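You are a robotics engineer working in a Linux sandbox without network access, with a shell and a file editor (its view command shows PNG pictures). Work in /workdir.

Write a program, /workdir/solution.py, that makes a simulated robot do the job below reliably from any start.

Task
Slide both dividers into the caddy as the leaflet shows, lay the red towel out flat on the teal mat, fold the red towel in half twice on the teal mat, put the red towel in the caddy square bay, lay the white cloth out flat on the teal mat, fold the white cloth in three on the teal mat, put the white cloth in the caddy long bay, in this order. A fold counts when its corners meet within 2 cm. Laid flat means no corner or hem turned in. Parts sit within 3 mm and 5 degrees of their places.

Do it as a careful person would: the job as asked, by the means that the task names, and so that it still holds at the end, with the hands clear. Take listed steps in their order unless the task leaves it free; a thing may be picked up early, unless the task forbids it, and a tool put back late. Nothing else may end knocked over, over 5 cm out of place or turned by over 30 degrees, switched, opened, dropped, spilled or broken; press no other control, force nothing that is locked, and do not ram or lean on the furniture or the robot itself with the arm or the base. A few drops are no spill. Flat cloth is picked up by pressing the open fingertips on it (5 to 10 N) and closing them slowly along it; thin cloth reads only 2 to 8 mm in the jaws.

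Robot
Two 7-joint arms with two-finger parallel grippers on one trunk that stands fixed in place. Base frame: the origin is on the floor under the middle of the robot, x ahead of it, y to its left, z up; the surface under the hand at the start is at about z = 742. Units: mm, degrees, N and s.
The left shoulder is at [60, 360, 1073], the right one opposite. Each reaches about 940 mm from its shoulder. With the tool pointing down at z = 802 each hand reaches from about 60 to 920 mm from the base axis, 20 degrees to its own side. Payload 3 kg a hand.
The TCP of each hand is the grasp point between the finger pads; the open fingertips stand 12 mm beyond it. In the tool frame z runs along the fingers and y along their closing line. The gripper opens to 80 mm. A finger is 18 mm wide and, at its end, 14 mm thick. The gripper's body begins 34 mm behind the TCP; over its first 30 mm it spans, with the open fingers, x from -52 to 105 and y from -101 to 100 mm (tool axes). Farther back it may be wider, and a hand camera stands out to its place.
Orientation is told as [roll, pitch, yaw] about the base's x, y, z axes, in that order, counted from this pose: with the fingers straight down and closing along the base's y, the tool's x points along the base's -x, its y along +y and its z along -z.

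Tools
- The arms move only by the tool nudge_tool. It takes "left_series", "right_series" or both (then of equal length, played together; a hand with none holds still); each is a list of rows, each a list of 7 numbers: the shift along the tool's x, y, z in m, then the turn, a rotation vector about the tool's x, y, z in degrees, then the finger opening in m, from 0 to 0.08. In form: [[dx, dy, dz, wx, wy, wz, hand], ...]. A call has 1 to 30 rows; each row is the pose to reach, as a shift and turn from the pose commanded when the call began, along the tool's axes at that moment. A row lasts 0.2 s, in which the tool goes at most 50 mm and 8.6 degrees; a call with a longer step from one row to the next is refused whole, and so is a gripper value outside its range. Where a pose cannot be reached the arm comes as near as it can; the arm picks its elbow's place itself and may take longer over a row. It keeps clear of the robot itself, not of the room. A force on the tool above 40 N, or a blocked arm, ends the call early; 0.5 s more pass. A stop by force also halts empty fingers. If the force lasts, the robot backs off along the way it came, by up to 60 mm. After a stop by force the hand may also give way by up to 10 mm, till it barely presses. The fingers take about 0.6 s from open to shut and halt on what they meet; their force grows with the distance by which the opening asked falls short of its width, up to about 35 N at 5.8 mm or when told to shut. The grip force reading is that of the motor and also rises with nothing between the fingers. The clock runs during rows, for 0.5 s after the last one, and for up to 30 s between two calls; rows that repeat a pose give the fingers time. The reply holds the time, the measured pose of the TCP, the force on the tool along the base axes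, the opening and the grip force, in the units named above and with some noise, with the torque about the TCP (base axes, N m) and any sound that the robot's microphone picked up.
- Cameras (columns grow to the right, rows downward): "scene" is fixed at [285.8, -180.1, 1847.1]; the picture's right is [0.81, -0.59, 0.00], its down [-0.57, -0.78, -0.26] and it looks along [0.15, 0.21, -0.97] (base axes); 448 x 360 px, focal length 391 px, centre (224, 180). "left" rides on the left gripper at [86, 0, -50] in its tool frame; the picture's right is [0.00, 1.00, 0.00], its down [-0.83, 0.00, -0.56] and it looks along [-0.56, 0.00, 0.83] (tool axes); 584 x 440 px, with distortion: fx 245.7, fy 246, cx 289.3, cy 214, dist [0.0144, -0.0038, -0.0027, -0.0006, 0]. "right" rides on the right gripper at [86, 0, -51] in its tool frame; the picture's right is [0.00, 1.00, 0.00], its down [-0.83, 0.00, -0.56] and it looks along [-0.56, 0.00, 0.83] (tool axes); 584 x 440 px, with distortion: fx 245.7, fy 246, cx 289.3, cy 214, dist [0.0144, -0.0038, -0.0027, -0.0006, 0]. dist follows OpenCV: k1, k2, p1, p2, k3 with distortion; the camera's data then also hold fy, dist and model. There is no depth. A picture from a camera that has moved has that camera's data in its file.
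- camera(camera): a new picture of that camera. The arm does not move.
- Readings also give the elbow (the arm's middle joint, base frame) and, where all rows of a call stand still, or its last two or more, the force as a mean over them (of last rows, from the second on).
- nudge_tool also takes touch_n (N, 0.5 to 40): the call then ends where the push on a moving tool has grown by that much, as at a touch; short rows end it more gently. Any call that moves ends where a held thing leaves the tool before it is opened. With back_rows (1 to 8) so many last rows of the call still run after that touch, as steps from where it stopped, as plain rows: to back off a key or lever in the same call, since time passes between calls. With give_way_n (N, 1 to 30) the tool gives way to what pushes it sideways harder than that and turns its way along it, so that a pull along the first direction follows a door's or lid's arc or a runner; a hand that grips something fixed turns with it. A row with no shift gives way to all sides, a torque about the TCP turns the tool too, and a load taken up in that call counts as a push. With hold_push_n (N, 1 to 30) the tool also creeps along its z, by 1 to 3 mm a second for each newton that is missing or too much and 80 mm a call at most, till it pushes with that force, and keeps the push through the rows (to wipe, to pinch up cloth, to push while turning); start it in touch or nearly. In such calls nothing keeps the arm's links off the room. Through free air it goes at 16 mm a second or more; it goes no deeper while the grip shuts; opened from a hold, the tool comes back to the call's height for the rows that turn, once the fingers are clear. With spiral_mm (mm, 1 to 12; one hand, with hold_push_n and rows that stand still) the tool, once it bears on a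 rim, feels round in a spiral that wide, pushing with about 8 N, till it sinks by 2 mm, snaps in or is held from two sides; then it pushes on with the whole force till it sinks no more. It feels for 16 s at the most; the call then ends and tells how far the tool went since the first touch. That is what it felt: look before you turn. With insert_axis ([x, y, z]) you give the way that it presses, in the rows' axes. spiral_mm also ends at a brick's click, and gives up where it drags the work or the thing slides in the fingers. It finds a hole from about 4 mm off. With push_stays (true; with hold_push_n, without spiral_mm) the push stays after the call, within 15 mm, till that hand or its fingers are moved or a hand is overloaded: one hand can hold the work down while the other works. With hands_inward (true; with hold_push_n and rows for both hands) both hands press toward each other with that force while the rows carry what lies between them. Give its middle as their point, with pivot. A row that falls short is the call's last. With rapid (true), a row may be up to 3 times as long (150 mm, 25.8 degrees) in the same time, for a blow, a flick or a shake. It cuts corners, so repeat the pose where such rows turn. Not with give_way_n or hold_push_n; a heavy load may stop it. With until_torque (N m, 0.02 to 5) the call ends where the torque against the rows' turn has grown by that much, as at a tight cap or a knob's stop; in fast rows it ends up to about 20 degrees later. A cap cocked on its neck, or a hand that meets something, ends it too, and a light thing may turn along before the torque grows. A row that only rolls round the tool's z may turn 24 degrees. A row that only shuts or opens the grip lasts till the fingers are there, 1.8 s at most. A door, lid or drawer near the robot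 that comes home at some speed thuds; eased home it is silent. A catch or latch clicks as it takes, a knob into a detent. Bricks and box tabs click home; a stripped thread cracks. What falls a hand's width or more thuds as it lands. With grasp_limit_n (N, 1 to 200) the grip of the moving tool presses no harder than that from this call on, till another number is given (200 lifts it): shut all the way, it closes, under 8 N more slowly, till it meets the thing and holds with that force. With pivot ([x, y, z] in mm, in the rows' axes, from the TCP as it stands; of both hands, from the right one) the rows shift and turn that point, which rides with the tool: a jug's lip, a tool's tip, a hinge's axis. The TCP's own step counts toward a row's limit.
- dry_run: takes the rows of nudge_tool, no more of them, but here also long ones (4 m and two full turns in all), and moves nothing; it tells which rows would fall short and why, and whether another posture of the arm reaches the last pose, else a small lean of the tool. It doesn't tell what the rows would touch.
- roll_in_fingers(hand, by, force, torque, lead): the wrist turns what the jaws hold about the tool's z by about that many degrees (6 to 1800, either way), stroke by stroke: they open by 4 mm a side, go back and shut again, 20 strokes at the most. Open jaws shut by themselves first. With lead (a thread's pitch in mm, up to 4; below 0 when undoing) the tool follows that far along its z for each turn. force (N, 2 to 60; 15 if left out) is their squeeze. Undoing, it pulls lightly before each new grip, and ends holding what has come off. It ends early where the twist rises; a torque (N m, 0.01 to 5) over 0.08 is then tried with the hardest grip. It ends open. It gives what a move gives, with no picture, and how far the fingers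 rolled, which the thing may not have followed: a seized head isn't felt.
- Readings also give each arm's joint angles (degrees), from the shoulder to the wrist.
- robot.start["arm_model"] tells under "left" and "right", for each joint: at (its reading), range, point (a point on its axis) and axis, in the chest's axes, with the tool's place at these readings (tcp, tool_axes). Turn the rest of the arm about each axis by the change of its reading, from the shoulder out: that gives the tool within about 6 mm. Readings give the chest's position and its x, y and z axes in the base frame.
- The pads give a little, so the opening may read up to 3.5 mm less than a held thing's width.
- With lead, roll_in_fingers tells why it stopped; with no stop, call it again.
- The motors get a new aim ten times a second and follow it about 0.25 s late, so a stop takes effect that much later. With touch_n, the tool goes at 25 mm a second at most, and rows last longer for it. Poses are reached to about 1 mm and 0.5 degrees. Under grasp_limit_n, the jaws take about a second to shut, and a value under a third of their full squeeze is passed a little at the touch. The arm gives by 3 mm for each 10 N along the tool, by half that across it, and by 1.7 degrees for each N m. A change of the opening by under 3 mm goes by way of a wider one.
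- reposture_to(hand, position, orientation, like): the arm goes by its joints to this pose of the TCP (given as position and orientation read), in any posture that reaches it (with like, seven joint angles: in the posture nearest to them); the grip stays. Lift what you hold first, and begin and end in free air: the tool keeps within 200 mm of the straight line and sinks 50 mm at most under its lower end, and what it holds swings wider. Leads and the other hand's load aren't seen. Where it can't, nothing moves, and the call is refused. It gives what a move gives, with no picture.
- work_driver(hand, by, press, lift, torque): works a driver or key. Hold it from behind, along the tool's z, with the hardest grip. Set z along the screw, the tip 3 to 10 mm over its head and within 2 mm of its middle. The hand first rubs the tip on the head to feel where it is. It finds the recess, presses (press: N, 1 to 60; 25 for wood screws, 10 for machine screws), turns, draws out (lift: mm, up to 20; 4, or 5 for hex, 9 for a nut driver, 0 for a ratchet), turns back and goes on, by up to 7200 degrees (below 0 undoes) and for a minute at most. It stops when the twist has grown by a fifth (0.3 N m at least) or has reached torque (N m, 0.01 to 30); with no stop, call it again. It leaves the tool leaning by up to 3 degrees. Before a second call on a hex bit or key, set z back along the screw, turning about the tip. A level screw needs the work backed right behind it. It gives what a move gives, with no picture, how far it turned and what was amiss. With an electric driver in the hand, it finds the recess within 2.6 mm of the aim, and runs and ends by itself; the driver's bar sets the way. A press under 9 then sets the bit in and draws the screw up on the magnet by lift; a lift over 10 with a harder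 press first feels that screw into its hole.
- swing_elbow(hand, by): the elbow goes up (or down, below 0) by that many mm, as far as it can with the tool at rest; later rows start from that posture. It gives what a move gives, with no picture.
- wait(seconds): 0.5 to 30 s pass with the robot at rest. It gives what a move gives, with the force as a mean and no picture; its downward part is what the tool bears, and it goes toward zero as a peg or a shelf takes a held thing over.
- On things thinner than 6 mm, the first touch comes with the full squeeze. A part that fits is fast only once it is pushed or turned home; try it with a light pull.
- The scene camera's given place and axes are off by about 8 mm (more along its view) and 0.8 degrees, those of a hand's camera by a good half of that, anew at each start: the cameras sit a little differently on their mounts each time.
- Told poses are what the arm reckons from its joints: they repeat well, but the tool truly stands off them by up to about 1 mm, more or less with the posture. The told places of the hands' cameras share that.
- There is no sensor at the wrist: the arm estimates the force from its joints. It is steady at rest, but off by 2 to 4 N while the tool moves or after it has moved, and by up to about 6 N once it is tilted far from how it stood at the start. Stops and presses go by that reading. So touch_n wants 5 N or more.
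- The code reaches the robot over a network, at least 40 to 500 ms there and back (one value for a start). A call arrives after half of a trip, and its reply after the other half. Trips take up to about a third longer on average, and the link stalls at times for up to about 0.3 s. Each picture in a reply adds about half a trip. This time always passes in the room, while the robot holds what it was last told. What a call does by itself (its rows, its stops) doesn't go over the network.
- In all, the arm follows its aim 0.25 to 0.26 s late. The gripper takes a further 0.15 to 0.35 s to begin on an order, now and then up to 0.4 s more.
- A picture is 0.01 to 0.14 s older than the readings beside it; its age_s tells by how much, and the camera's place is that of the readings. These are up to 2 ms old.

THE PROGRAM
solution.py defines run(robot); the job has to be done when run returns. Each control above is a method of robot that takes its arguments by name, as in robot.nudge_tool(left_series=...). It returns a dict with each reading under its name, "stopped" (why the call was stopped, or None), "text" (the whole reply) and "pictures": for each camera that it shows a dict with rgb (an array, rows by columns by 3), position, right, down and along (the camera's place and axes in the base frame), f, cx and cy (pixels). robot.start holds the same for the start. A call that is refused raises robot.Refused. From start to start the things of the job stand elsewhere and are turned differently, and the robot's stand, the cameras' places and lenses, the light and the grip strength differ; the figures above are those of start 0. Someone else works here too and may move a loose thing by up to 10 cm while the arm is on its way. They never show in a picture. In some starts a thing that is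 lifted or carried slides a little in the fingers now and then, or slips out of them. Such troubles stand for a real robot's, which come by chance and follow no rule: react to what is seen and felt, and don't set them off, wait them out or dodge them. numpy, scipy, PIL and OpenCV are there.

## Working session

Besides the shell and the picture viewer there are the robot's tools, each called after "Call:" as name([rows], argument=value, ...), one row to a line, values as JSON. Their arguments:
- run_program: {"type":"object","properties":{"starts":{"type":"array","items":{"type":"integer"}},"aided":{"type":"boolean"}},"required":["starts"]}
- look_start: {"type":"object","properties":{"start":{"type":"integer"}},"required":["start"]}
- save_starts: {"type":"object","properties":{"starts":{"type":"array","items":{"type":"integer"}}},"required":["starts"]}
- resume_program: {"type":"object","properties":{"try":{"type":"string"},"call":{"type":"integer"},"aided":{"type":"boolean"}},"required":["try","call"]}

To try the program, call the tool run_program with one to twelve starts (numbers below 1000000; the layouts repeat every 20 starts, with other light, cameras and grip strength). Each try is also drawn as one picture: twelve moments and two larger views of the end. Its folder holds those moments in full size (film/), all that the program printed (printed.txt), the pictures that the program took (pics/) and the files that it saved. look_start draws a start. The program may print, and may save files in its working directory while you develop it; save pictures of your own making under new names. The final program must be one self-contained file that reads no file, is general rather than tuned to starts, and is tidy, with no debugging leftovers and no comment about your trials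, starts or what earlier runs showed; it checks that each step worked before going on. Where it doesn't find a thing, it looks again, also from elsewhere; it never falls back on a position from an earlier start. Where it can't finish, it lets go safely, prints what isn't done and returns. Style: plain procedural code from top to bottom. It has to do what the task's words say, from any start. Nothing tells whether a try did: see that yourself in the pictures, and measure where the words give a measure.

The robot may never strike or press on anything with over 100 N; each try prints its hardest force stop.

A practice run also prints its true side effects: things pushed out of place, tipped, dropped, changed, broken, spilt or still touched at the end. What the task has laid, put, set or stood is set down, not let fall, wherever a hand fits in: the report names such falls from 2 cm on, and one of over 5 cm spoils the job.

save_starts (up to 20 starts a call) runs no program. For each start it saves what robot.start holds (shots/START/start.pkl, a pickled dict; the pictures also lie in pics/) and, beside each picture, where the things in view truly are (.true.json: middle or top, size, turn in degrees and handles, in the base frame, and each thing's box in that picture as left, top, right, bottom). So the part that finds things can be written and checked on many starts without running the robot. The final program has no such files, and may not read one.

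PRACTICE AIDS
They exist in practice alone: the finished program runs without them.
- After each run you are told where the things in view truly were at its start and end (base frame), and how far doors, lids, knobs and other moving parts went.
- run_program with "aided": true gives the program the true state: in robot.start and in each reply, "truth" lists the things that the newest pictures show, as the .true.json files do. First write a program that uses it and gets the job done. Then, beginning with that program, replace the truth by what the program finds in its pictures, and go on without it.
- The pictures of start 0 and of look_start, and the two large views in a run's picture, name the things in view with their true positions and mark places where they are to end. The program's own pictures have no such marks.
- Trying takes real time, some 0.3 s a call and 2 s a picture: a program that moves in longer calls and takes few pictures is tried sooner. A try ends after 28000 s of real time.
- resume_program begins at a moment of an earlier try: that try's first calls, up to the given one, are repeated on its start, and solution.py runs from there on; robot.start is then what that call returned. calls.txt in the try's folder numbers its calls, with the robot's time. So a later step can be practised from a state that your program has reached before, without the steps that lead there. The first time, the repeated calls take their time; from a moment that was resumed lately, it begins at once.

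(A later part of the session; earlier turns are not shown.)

View /workdir/v/a.png

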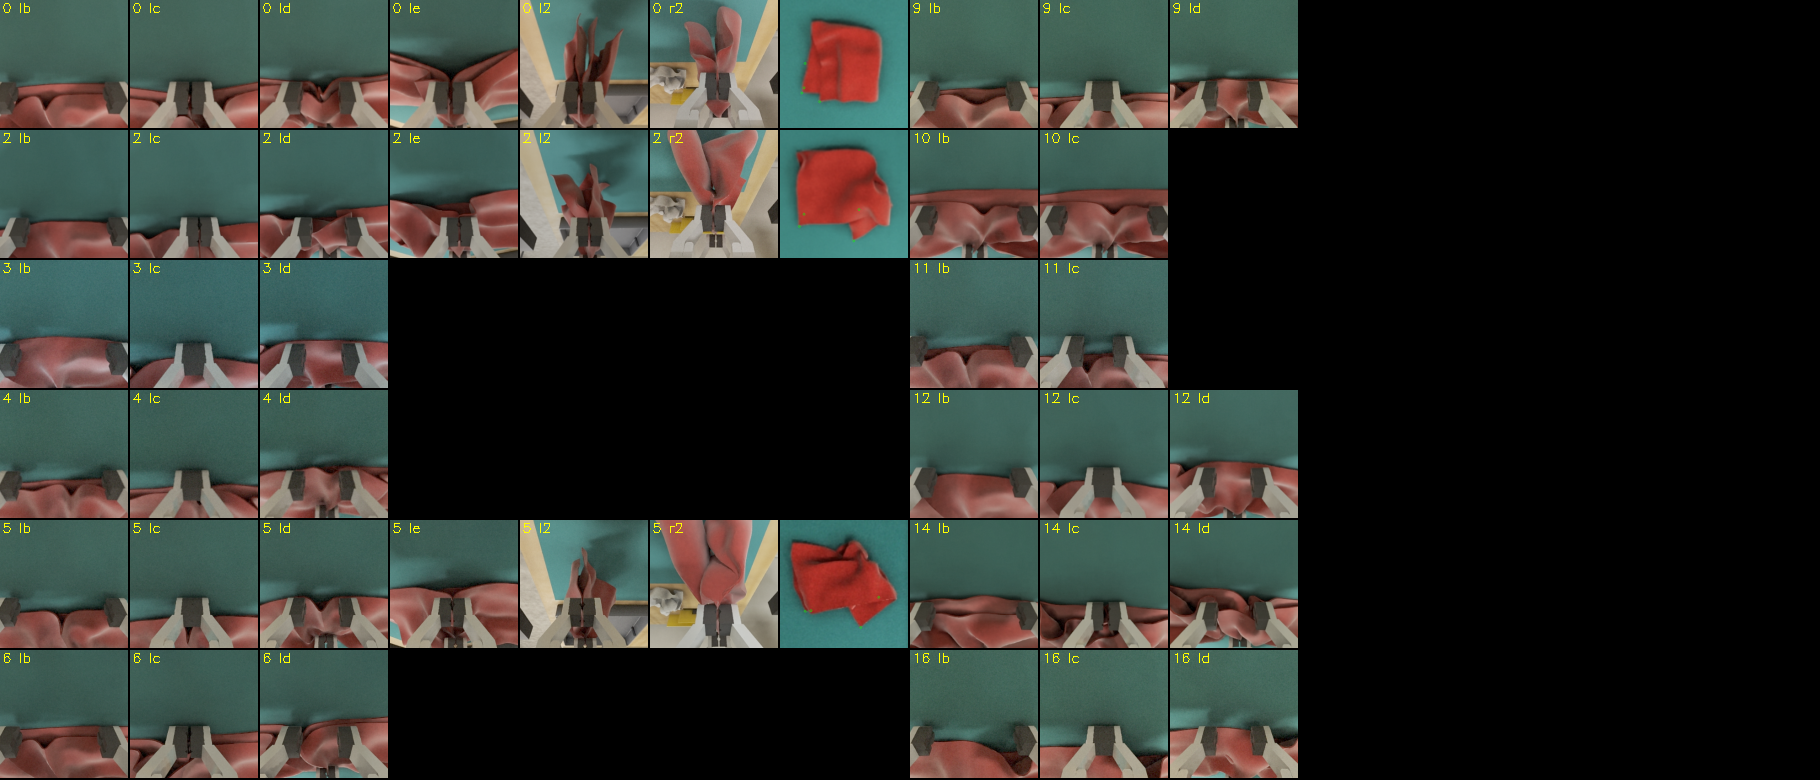

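```bash
cd /workdir/dev; ls -la; wc -l p*.py; cat mk.sh
```

```text
total 636
drwxr-xr-x 2 agent agent  4096 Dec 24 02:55 .
drwxr-xr-x 9 agent agent  4096 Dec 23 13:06 ..
-rw-r--r-- 1 agent agent  2882 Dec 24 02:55 brief.py
-rw-r--r-- 1 agent agent  5339 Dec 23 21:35 dbg.py
-rw-r--r-- 1 agent agent   759 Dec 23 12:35 e1.py
-rw-r--r-- 1 agent agent  1734 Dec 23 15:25 e10.py
-rw-r--r-- 1 agent agent   626 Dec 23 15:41 e11.py
-rw-r--r-- 1 agent agent  1933 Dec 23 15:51 e12.py
-rw-r--r-- 1 agent agent   495 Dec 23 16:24 e13.py
-rw-r--r-- 1 agent agent  1018 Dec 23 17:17 e14.py
-rw-r--r-- 1 agent agent   645 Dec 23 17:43 e15.py
-rw-r--r-- 1 agent agent   681 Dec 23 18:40 e16.py
-rw-r--r-- 1 agent agent  1659 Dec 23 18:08 e16lib.py
-rw-r--r-- 1 agent agent   786 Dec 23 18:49 e17.py
-rw-r--r-- 1 agent agent  2220 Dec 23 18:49 e17lib.py
-rw-r--r-- 1 agent agent  1356 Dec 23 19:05 e18.py
-rw-r--r-- 1 agent agent   711 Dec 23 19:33 e19.py
-rw-r--r-- 1 agent agent   645 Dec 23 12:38 e2.py
-rw-r--r-- 1 agent agent   687 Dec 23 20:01 e20.py
-rw-r--r-- 1 agent agent   876 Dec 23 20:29 e21.py
-rw-r--r-- 1 agent agent  1723 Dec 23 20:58 e22.py
-rw-r--r-- 1 agent agent  1314 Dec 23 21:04 e23.py
-rw-r--r-- 1 agent agent  1777 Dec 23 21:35 e24.py
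-rw-r--r-- 1 agent agent  1761 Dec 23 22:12 e25.py
-rw-r--r-- 1 agent agent  1019 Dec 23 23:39 e26.py
-rw-r--r-- 1 agent agent   970 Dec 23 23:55 e27.py
-rw-r--r-- 1 agent agent  1668 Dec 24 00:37 e28.py
-rw-r--r-- 1 agent agent  1413 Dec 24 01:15 e29.py
-rw-r--r-- 1 agent agent  1747 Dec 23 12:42 e3.py
-rw-r--r-- 1 agent agent   286 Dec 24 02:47 e30.py
-rw-r--r-- 1 agent agent  1039 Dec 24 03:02 e31.py
-rw-r--r-- 1 agent agent  1173 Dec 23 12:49 e4.py
-rw-r--r-- 1 agent agent   261 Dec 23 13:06 e5.py
-rw-r--r-- 1 agent agent  4244 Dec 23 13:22 e6.py
-rw-r--r-- 1 agent agent  1225 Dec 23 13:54 e7.py
-rw-r--r-- 1 agent agent   550 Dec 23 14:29 e8.py
-rw-r--r-- 1 agent agent  2293 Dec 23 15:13 e9.py
-rw-r--r-- 1 agent agent   360 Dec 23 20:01 ed.py
-rw-r--r-- 1 agent agent  4055 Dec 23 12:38 lib0.py
-rwxr-xr-x 1 agent agent   121 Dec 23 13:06 mk.sh
-rw-r--r-- 1 agent agent   346 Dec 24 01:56 mkst.py
-rw-r--r-- 1 agent agent   775 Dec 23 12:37 mont.py
-rw-r--r-- 1 agent agent  1531 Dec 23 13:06 off.py
-rw-r--r-- 1 agent agent 13531 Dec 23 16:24 old_p60_a.txt
-rw-r--r-- 1 agent agent 14014 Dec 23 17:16 old_p60_b.txt
-rw-r--r-- 1 agent agent 17290 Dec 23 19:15 old_p60_c.txt
-rw-r--r-- 1 agent agent 21494 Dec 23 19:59 old_p60_d.txt
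-rw-r--r-- 1 agent agent 22736 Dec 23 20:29 old_p60_e.txt
-rw-r--r-- 1 agent agent 25482 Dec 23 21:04 old_p60_f.txt
-rw-r--r-- 1 agent agent 26362 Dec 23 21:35 old_p60_g.txt
-rw-r--r-- 1 agent agent 30633 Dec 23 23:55 old_p60_h.txt
-rw-r--r-- 1 agent agent 32384 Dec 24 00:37 old_p60_i.txt
-rw-r--r-- 1 agent agent 30845 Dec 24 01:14 old_p60_j.txt
-rw-r--r-- 1 agent agent 33701 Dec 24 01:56 old_p60_k.txt
-rw-r--r-- 1 agent agent 33788 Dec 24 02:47 old_p60_l.txt
-rw-r--r-- 1 agent agent  1357 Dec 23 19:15 p00_head.py
-rw-r--r-- 1 agent agent  8470 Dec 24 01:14 p10_motion.py
-rw-r--r-- 1 agent agent  7878 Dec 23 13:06 p20_vision.py
-rw-r--r-- 1 agent agent 10231 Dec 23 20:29 p30_survey.py
-rw-r--r-- 1 agent agent 15259 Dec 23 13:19 p40_dividers.py
-rw-r--r-- 1 agent agent  5998 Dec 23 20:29 p50_cloth_seeing.py
-rw-r--r-- 1 agent agent 32971 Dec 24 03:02 p60_cloth.py
-rw-r--r-- 1 agent agent  1366 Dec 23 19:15 sheet.py
-rw-r--r-- 1 agent agent   611 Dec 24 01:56 st.py
-rw-r--r-- 1 agent agent   602 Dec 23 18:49 st16_4.py
-rw-r--r-- 1 agent agent   606 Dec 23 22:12 st27_9.py
-rw-r--r-- 1 agent agent   695 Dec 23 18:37 tp.py
-rw-r--r-- 1 agent agent   436 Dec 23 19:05 tp2.py
-rw-r--r-- 1 agent agent  1835 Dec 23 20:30 undefined.py
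   38 p00_head.py
  204 p10_motion.py
  157 p20_vision.py
  221 p30_survey.py
  299 p40_dividers.py
   99 p50_cloth_seeing.py
  612 p60_cloth.py
 1630 total
#!/bin/bash
cd /workdir/dev; cat p[0-8][0-9]_*.py dbg.py $@ > ../solution.py; python3 -m py_compile ../solution.py; date
```

```bash
cd /workdir/dev; cat p00_head.py p10_motion.py
```

```text
"""Fit the dividers into the caddy, then flatten, fold and stow the towel and the cloth.

Lengths are in mm, angles in degrees, and everything is in the robot's base frame.
"""
import itertools
import math
import re

import cv2
import numpy as np
from scipy import ndimage
from scipy.optimize import least_squares
from scipy.spatial.transform import Rotation

HANDS = ("left", "right")
SIDE = {"left": 1.0, "right": -1.0}
SHOULDER = {"left": np.array([60.0, 360.0]), "right": np.array([60.0, -360.0])}
REACH = 795.0                      # level reach from a shoulder with the tool pointing down
TIP = 12.0                         # the fingertips stand this far beyond the TCP
CAMERA_AT = np.array([86.0, 0.0, -50.0])
UP = np.array([0.0, 0.0, 1.0])

SURFACE = 742.0                    # about the height of the work surface, until it is measured
MAT_SIZE = (340.0, 320.0)
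MAT_THICKNESS = 2.0
MAT_TINT = np.array([0.477, 1.0, 0.951])
CADDY_SIZE, CADDY_HEIGHT, CADDY_WALL = 304.0, 40.0, 4.0
LONG_SLOT, SHORT_SLOT = -24.0, 45.0        # how far the slots lie from the caddy's middle, in its own axes
DIVIDER_LENGTH = {"long": 294.0, "short": 168.0}
DIVIDER_HEIGHT, DIVIDER_THICKNESS = 50.0, 4.0
CLOTH_SIDE = 260.0
CLOTH_NAME = {"red": "red towel", "white": "white cloth"}

STATE = {}


class Trouble(Exception):
    """A step did not come out as it should."""


# ---------------------------------------------------------------- moving the hands

def turned(yaw=0.0, pitch=0.0, roll=0.0):
    """Tool axes for these angles, counted from the pose with the fingers straight down."""
    return Rotation.from_euler("xyz", [roll, pitch, yaw], degrees=True).as_matrix() @ np.diag([-1.0, 1.0, -1.0])


def unit(vector):
    return np.asarray(vector, float) / max(np.linalg.norm(vector), 1e-9)


def heading(vector):
    return math.degrees(math.atan2(vector[1], vector[0]))


def towards(angle):
    return np.array([math.cos(math.radians(angle)), math.sin(math.radians(angle))])


def across(vector):
    """The level vector turned a quarter turn to the left."""
    return np.array([-vector[1], vector[0]])


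def wrapped(angle, middle=0.0, period=360.0):
    return (angle - middle + period / 2) % period - period / 2 + middle


def at(xy, z):
    return np.array([xy[0], xy[1], z], float)


def other(hand):
    return "right" if hand == "left" else "left"


def stretch_to(hand, point):
    return np.linalg.norm(np.asarray(point)[:2] - SHOULDER[hand])


def nearer_hand(point):
    return min(HANDS, key=lambda hand: stretch_to(hand, point))


def position(hand):
    return np.array(STATE["reading"][hand + "_position"], float)


def axes(hand):
    roll, pitch, yaw = STATE["reading"][hand + "_orientation"]
    return turned(yaw, pitch, roll)


def force(hand):
    return np.array(STATE["reading"][hand + "_wrist_force"], float)


def opening(hand):
    return STATE["reading"][hand + "_grip_width"]


def holding(hand):
    return STATE["grip"][hand] == 0 and opening(hand) > 0.8


def play(paths, **options):
    """Run each hand through its list of (position, axes, opening); returns why it stopped, or None."""
    count = max(len(path) for path in paths.values())
    for first in range(0, count, 30):
        series = {}
        for hand, path in paths.items():
            origin, frame = position(hand), axes(hand)
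            part = (list(path) + [path[-1]] * (count - len(path)))[first:first + 30]
            series[hand + "_series"] = [
                [float(v) for v in (*(frame.T @ (place - origin) / 1000),
                                    *Rotation.from_matrix(frame.T @ pose).as_rotvec(degrees=True),
                                    min(grip, 80.0) / 1000)]
                for place, pose, grip in part]
            STATE["grip"][hand] = part[-1][2]
        try:
            STATE["reading"] = STATE["robot"].nudge_tool(**series, **options)
        except STATE["robot"].Refused as refusal:
            return f"a hand fell short of its path ({refusal})"
        watch_arm()  #D
        if STATE["reading"]["stopped"]:
            return STATE["reading"]["stopped"]
    return None


def yaw_and_lean(hand, pose):
    """Split tool axes into a turn about the vertical, within the wrist's range, and the lean that remains."""
    x, y, z, w = Rotation.from_matrix(pose @ turned().T).as_quat()
    yaw = wrapped(2 * math.degrees(math.atan2(z, w)), -70 * SIDE[hand])
    return yaw, Rotation.from_matrix(turned(yaw).T @ pose).as_rotvec(degrees=True)


def route(goals, step, rest):
    """Paths that take the hands through their waypoints together, with a soft start and end.

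    goals maps a hand to a waypoint (position, axes, opening) or to a list of them; None keeps a value.
    """
    tracks = {}
    for hand, points in goals.items():
        place, pose, grip = position(hand), axes(hand), STATE["grip"][hand]
        track = [np.hstack([place, *yaw_and_lean(hand, pose), grip])]
        for point in points if isinstance(points, list) else [points]:
            point = tuple(point) + (None,) * (3 - len(point))
            place, pose, grip = (old if new is None else new for old, new in zip((place, pose, grip), point))
            track.append(np.hstack([place, *yaw_and_lean(hand, pose), grip]))
        tracks[hand] = np.array(track)
    legs = np.max([np.maximum(np.linalg.norm(np.diff(t[:, :3], axis=0), axis=1) / step,
                              np.hypot(np.diff(t[:, 3]), np.linalg.norm(np.diff(t[:, 4:7], axis=0), axis=1)) / 7.2)
                   for t in tracks.values()], axis=0) + 1e-3
    marks = np.concatenate([[0.0], np.cumsum(legs)])
    strides = np.ones(math.ceil(marks[-1]) + 1)
    strides[[0, -1]] = 0.5
    moments = np.concatenate([np.cumsum(strides) / strides.sum() * marks[-1], [marks[-1]] * rest])
    paths = {}
    for hand, track in tracks.items():
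        rows = np.column_stack([np.interp(moments, marks, track[:, k]) for k in range(7)])
        grips = track[np.clip(np.searchsorted(marks, moments), 1, len(marks) - 1), 7]
        paths[hand] = [(row[:3], turned(row[3]) @ Rotation.from_rotvec(row[4:], degrees=True).as_matrix(), grip)
                       for row, grip in zip(rows, grips)]
    return paths


def move(goals, step=42.0, rest=0, **options):
    """Take the hands through their waypoints, going on where cloth that brushes off an open hand ends a call."""
    paths = route(goals, step, rest)
    for _ in range(4):
        why = play(paths, **options)
        if why: log("STOP", why[:120])  #D
        if not why or "left the tool" not in why:
            break
        reached = int(np.argmin(sum(np.linalg.norm([row[0] - position(hand) for row in path], axis=1) for hand, path in paths.items())))
        paths = {hand: path[reached:] for hand, path in paths.items()}
    return why


def elbow_offset(hand):
    """How far the elbow has swung outward from the upright plane through the shoulder and the wrist."""
    wrist = position(hand) - 200 * axes(hand)[:, 2]
    return SIDE[hand] * (np.array(STATE["reading"][hand + "_elbow"])[:2] - SHOULDER[hand]) @ across(unit(wrist[:2] - SHOULDER[hand]))


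def raise_elbow(hand, limit=70):
    """Bring back an elbow that has swung aside, where it might meet the wall or the other arm."""
    if abs(elbow_offset(hand)) > (limit if hand == "left" else 110):
        was = elbow_offset(hand)  #D
        STATE["reading"] = STATE["robot"].swing_elbow(hand=hand, by=200)
        log("elbow!", hand, was, elbow_offset(hand), [int(a) for a in STATE["reading"][hand + "_joint angles"]])  #D


def go(goals, **options):
    """Move through free air, and make sure that the hands got there."""
    for _ in range(2):
        why = move(goals, **options)
        if why:
            raise Trouble(why)
        for hand in goals:
            raise_elbow(hand)
        goals = {hand: points[-1] if isinstance(points, list) else points for hand, points in goals.items()}
        if all(np.linalg.norm(position(hand) - point[0]) < 8 for hand, point in goals.items()):
            return
    show("NOT THERE"); log(goals, STATE["reading"]["text"][:400])  #D
    raise Trouble("a hand did not get to its place")


def swing(hand, place, pose):
    """Take an empty hand a long way by its joints, ending with the elbow upright over the arm's own line."""
    stretch, turn = stretch_to(hand, place), -SIDE[hand] * heading(place[:2] - SHOULDER[hand])
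    like = [turn, np.interp(stretch, (350, 800), (-28, 55)), 0, np.interp(stretch, (350, 800), (155, 50)), 0, 65,
            turn + SIDE[hand] * yaw_and_lean(hand, pose)[0]]
    try:
        STATE["reading"] = STATE["robot"].reposture_to(
            hand=hand, position=place.tolist(), like=[float(angle) for angle in like],
            orientation=Rotation.from_matrix(pose @ turned().T).as_euler("xyz", degrees=True).tolist())
        log("swung", hand, [int(a) for a in STATE["reading"][hand + "_joint angles"]], STATE["reading"]["stopped"] or "")  #D
    except STATE["robot"].Refused as refusal:
        log("REFUSED", hand, place, str(refusal)[:200])  #D
        pass


def settle(hand, place, pose):
    """Bring a hand to a pose as exactly as the arm allows."""
    for _ in range(4):
        why = move({hand: (place, pose)}, step=15.0, rest=1)
        if why:
            raise Trouble(why)
        if np.linalg.norm(position(hand) - place) < 0.35 and Rotation.from_matrix(axes(hand).T @ pose).magnitude() < 0.003:
            return


def set_grip(grips, rows=1):
    """Open or shut the fingers with the hands at rest."""
    return play({hand: [(position(hand), axes(hand), grip)] * rows for hand, grip in grips.items()})


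def camera_pose(spot, yaw=0.0, pitch=20.0, roll=0.0):
    """The waypoint that brings a hand's camera to the spot."""
    pose = turned(yaw, pitch, roll)
    return np.asarray(spot, float) - pose @ CAMERA_AT, pose
```

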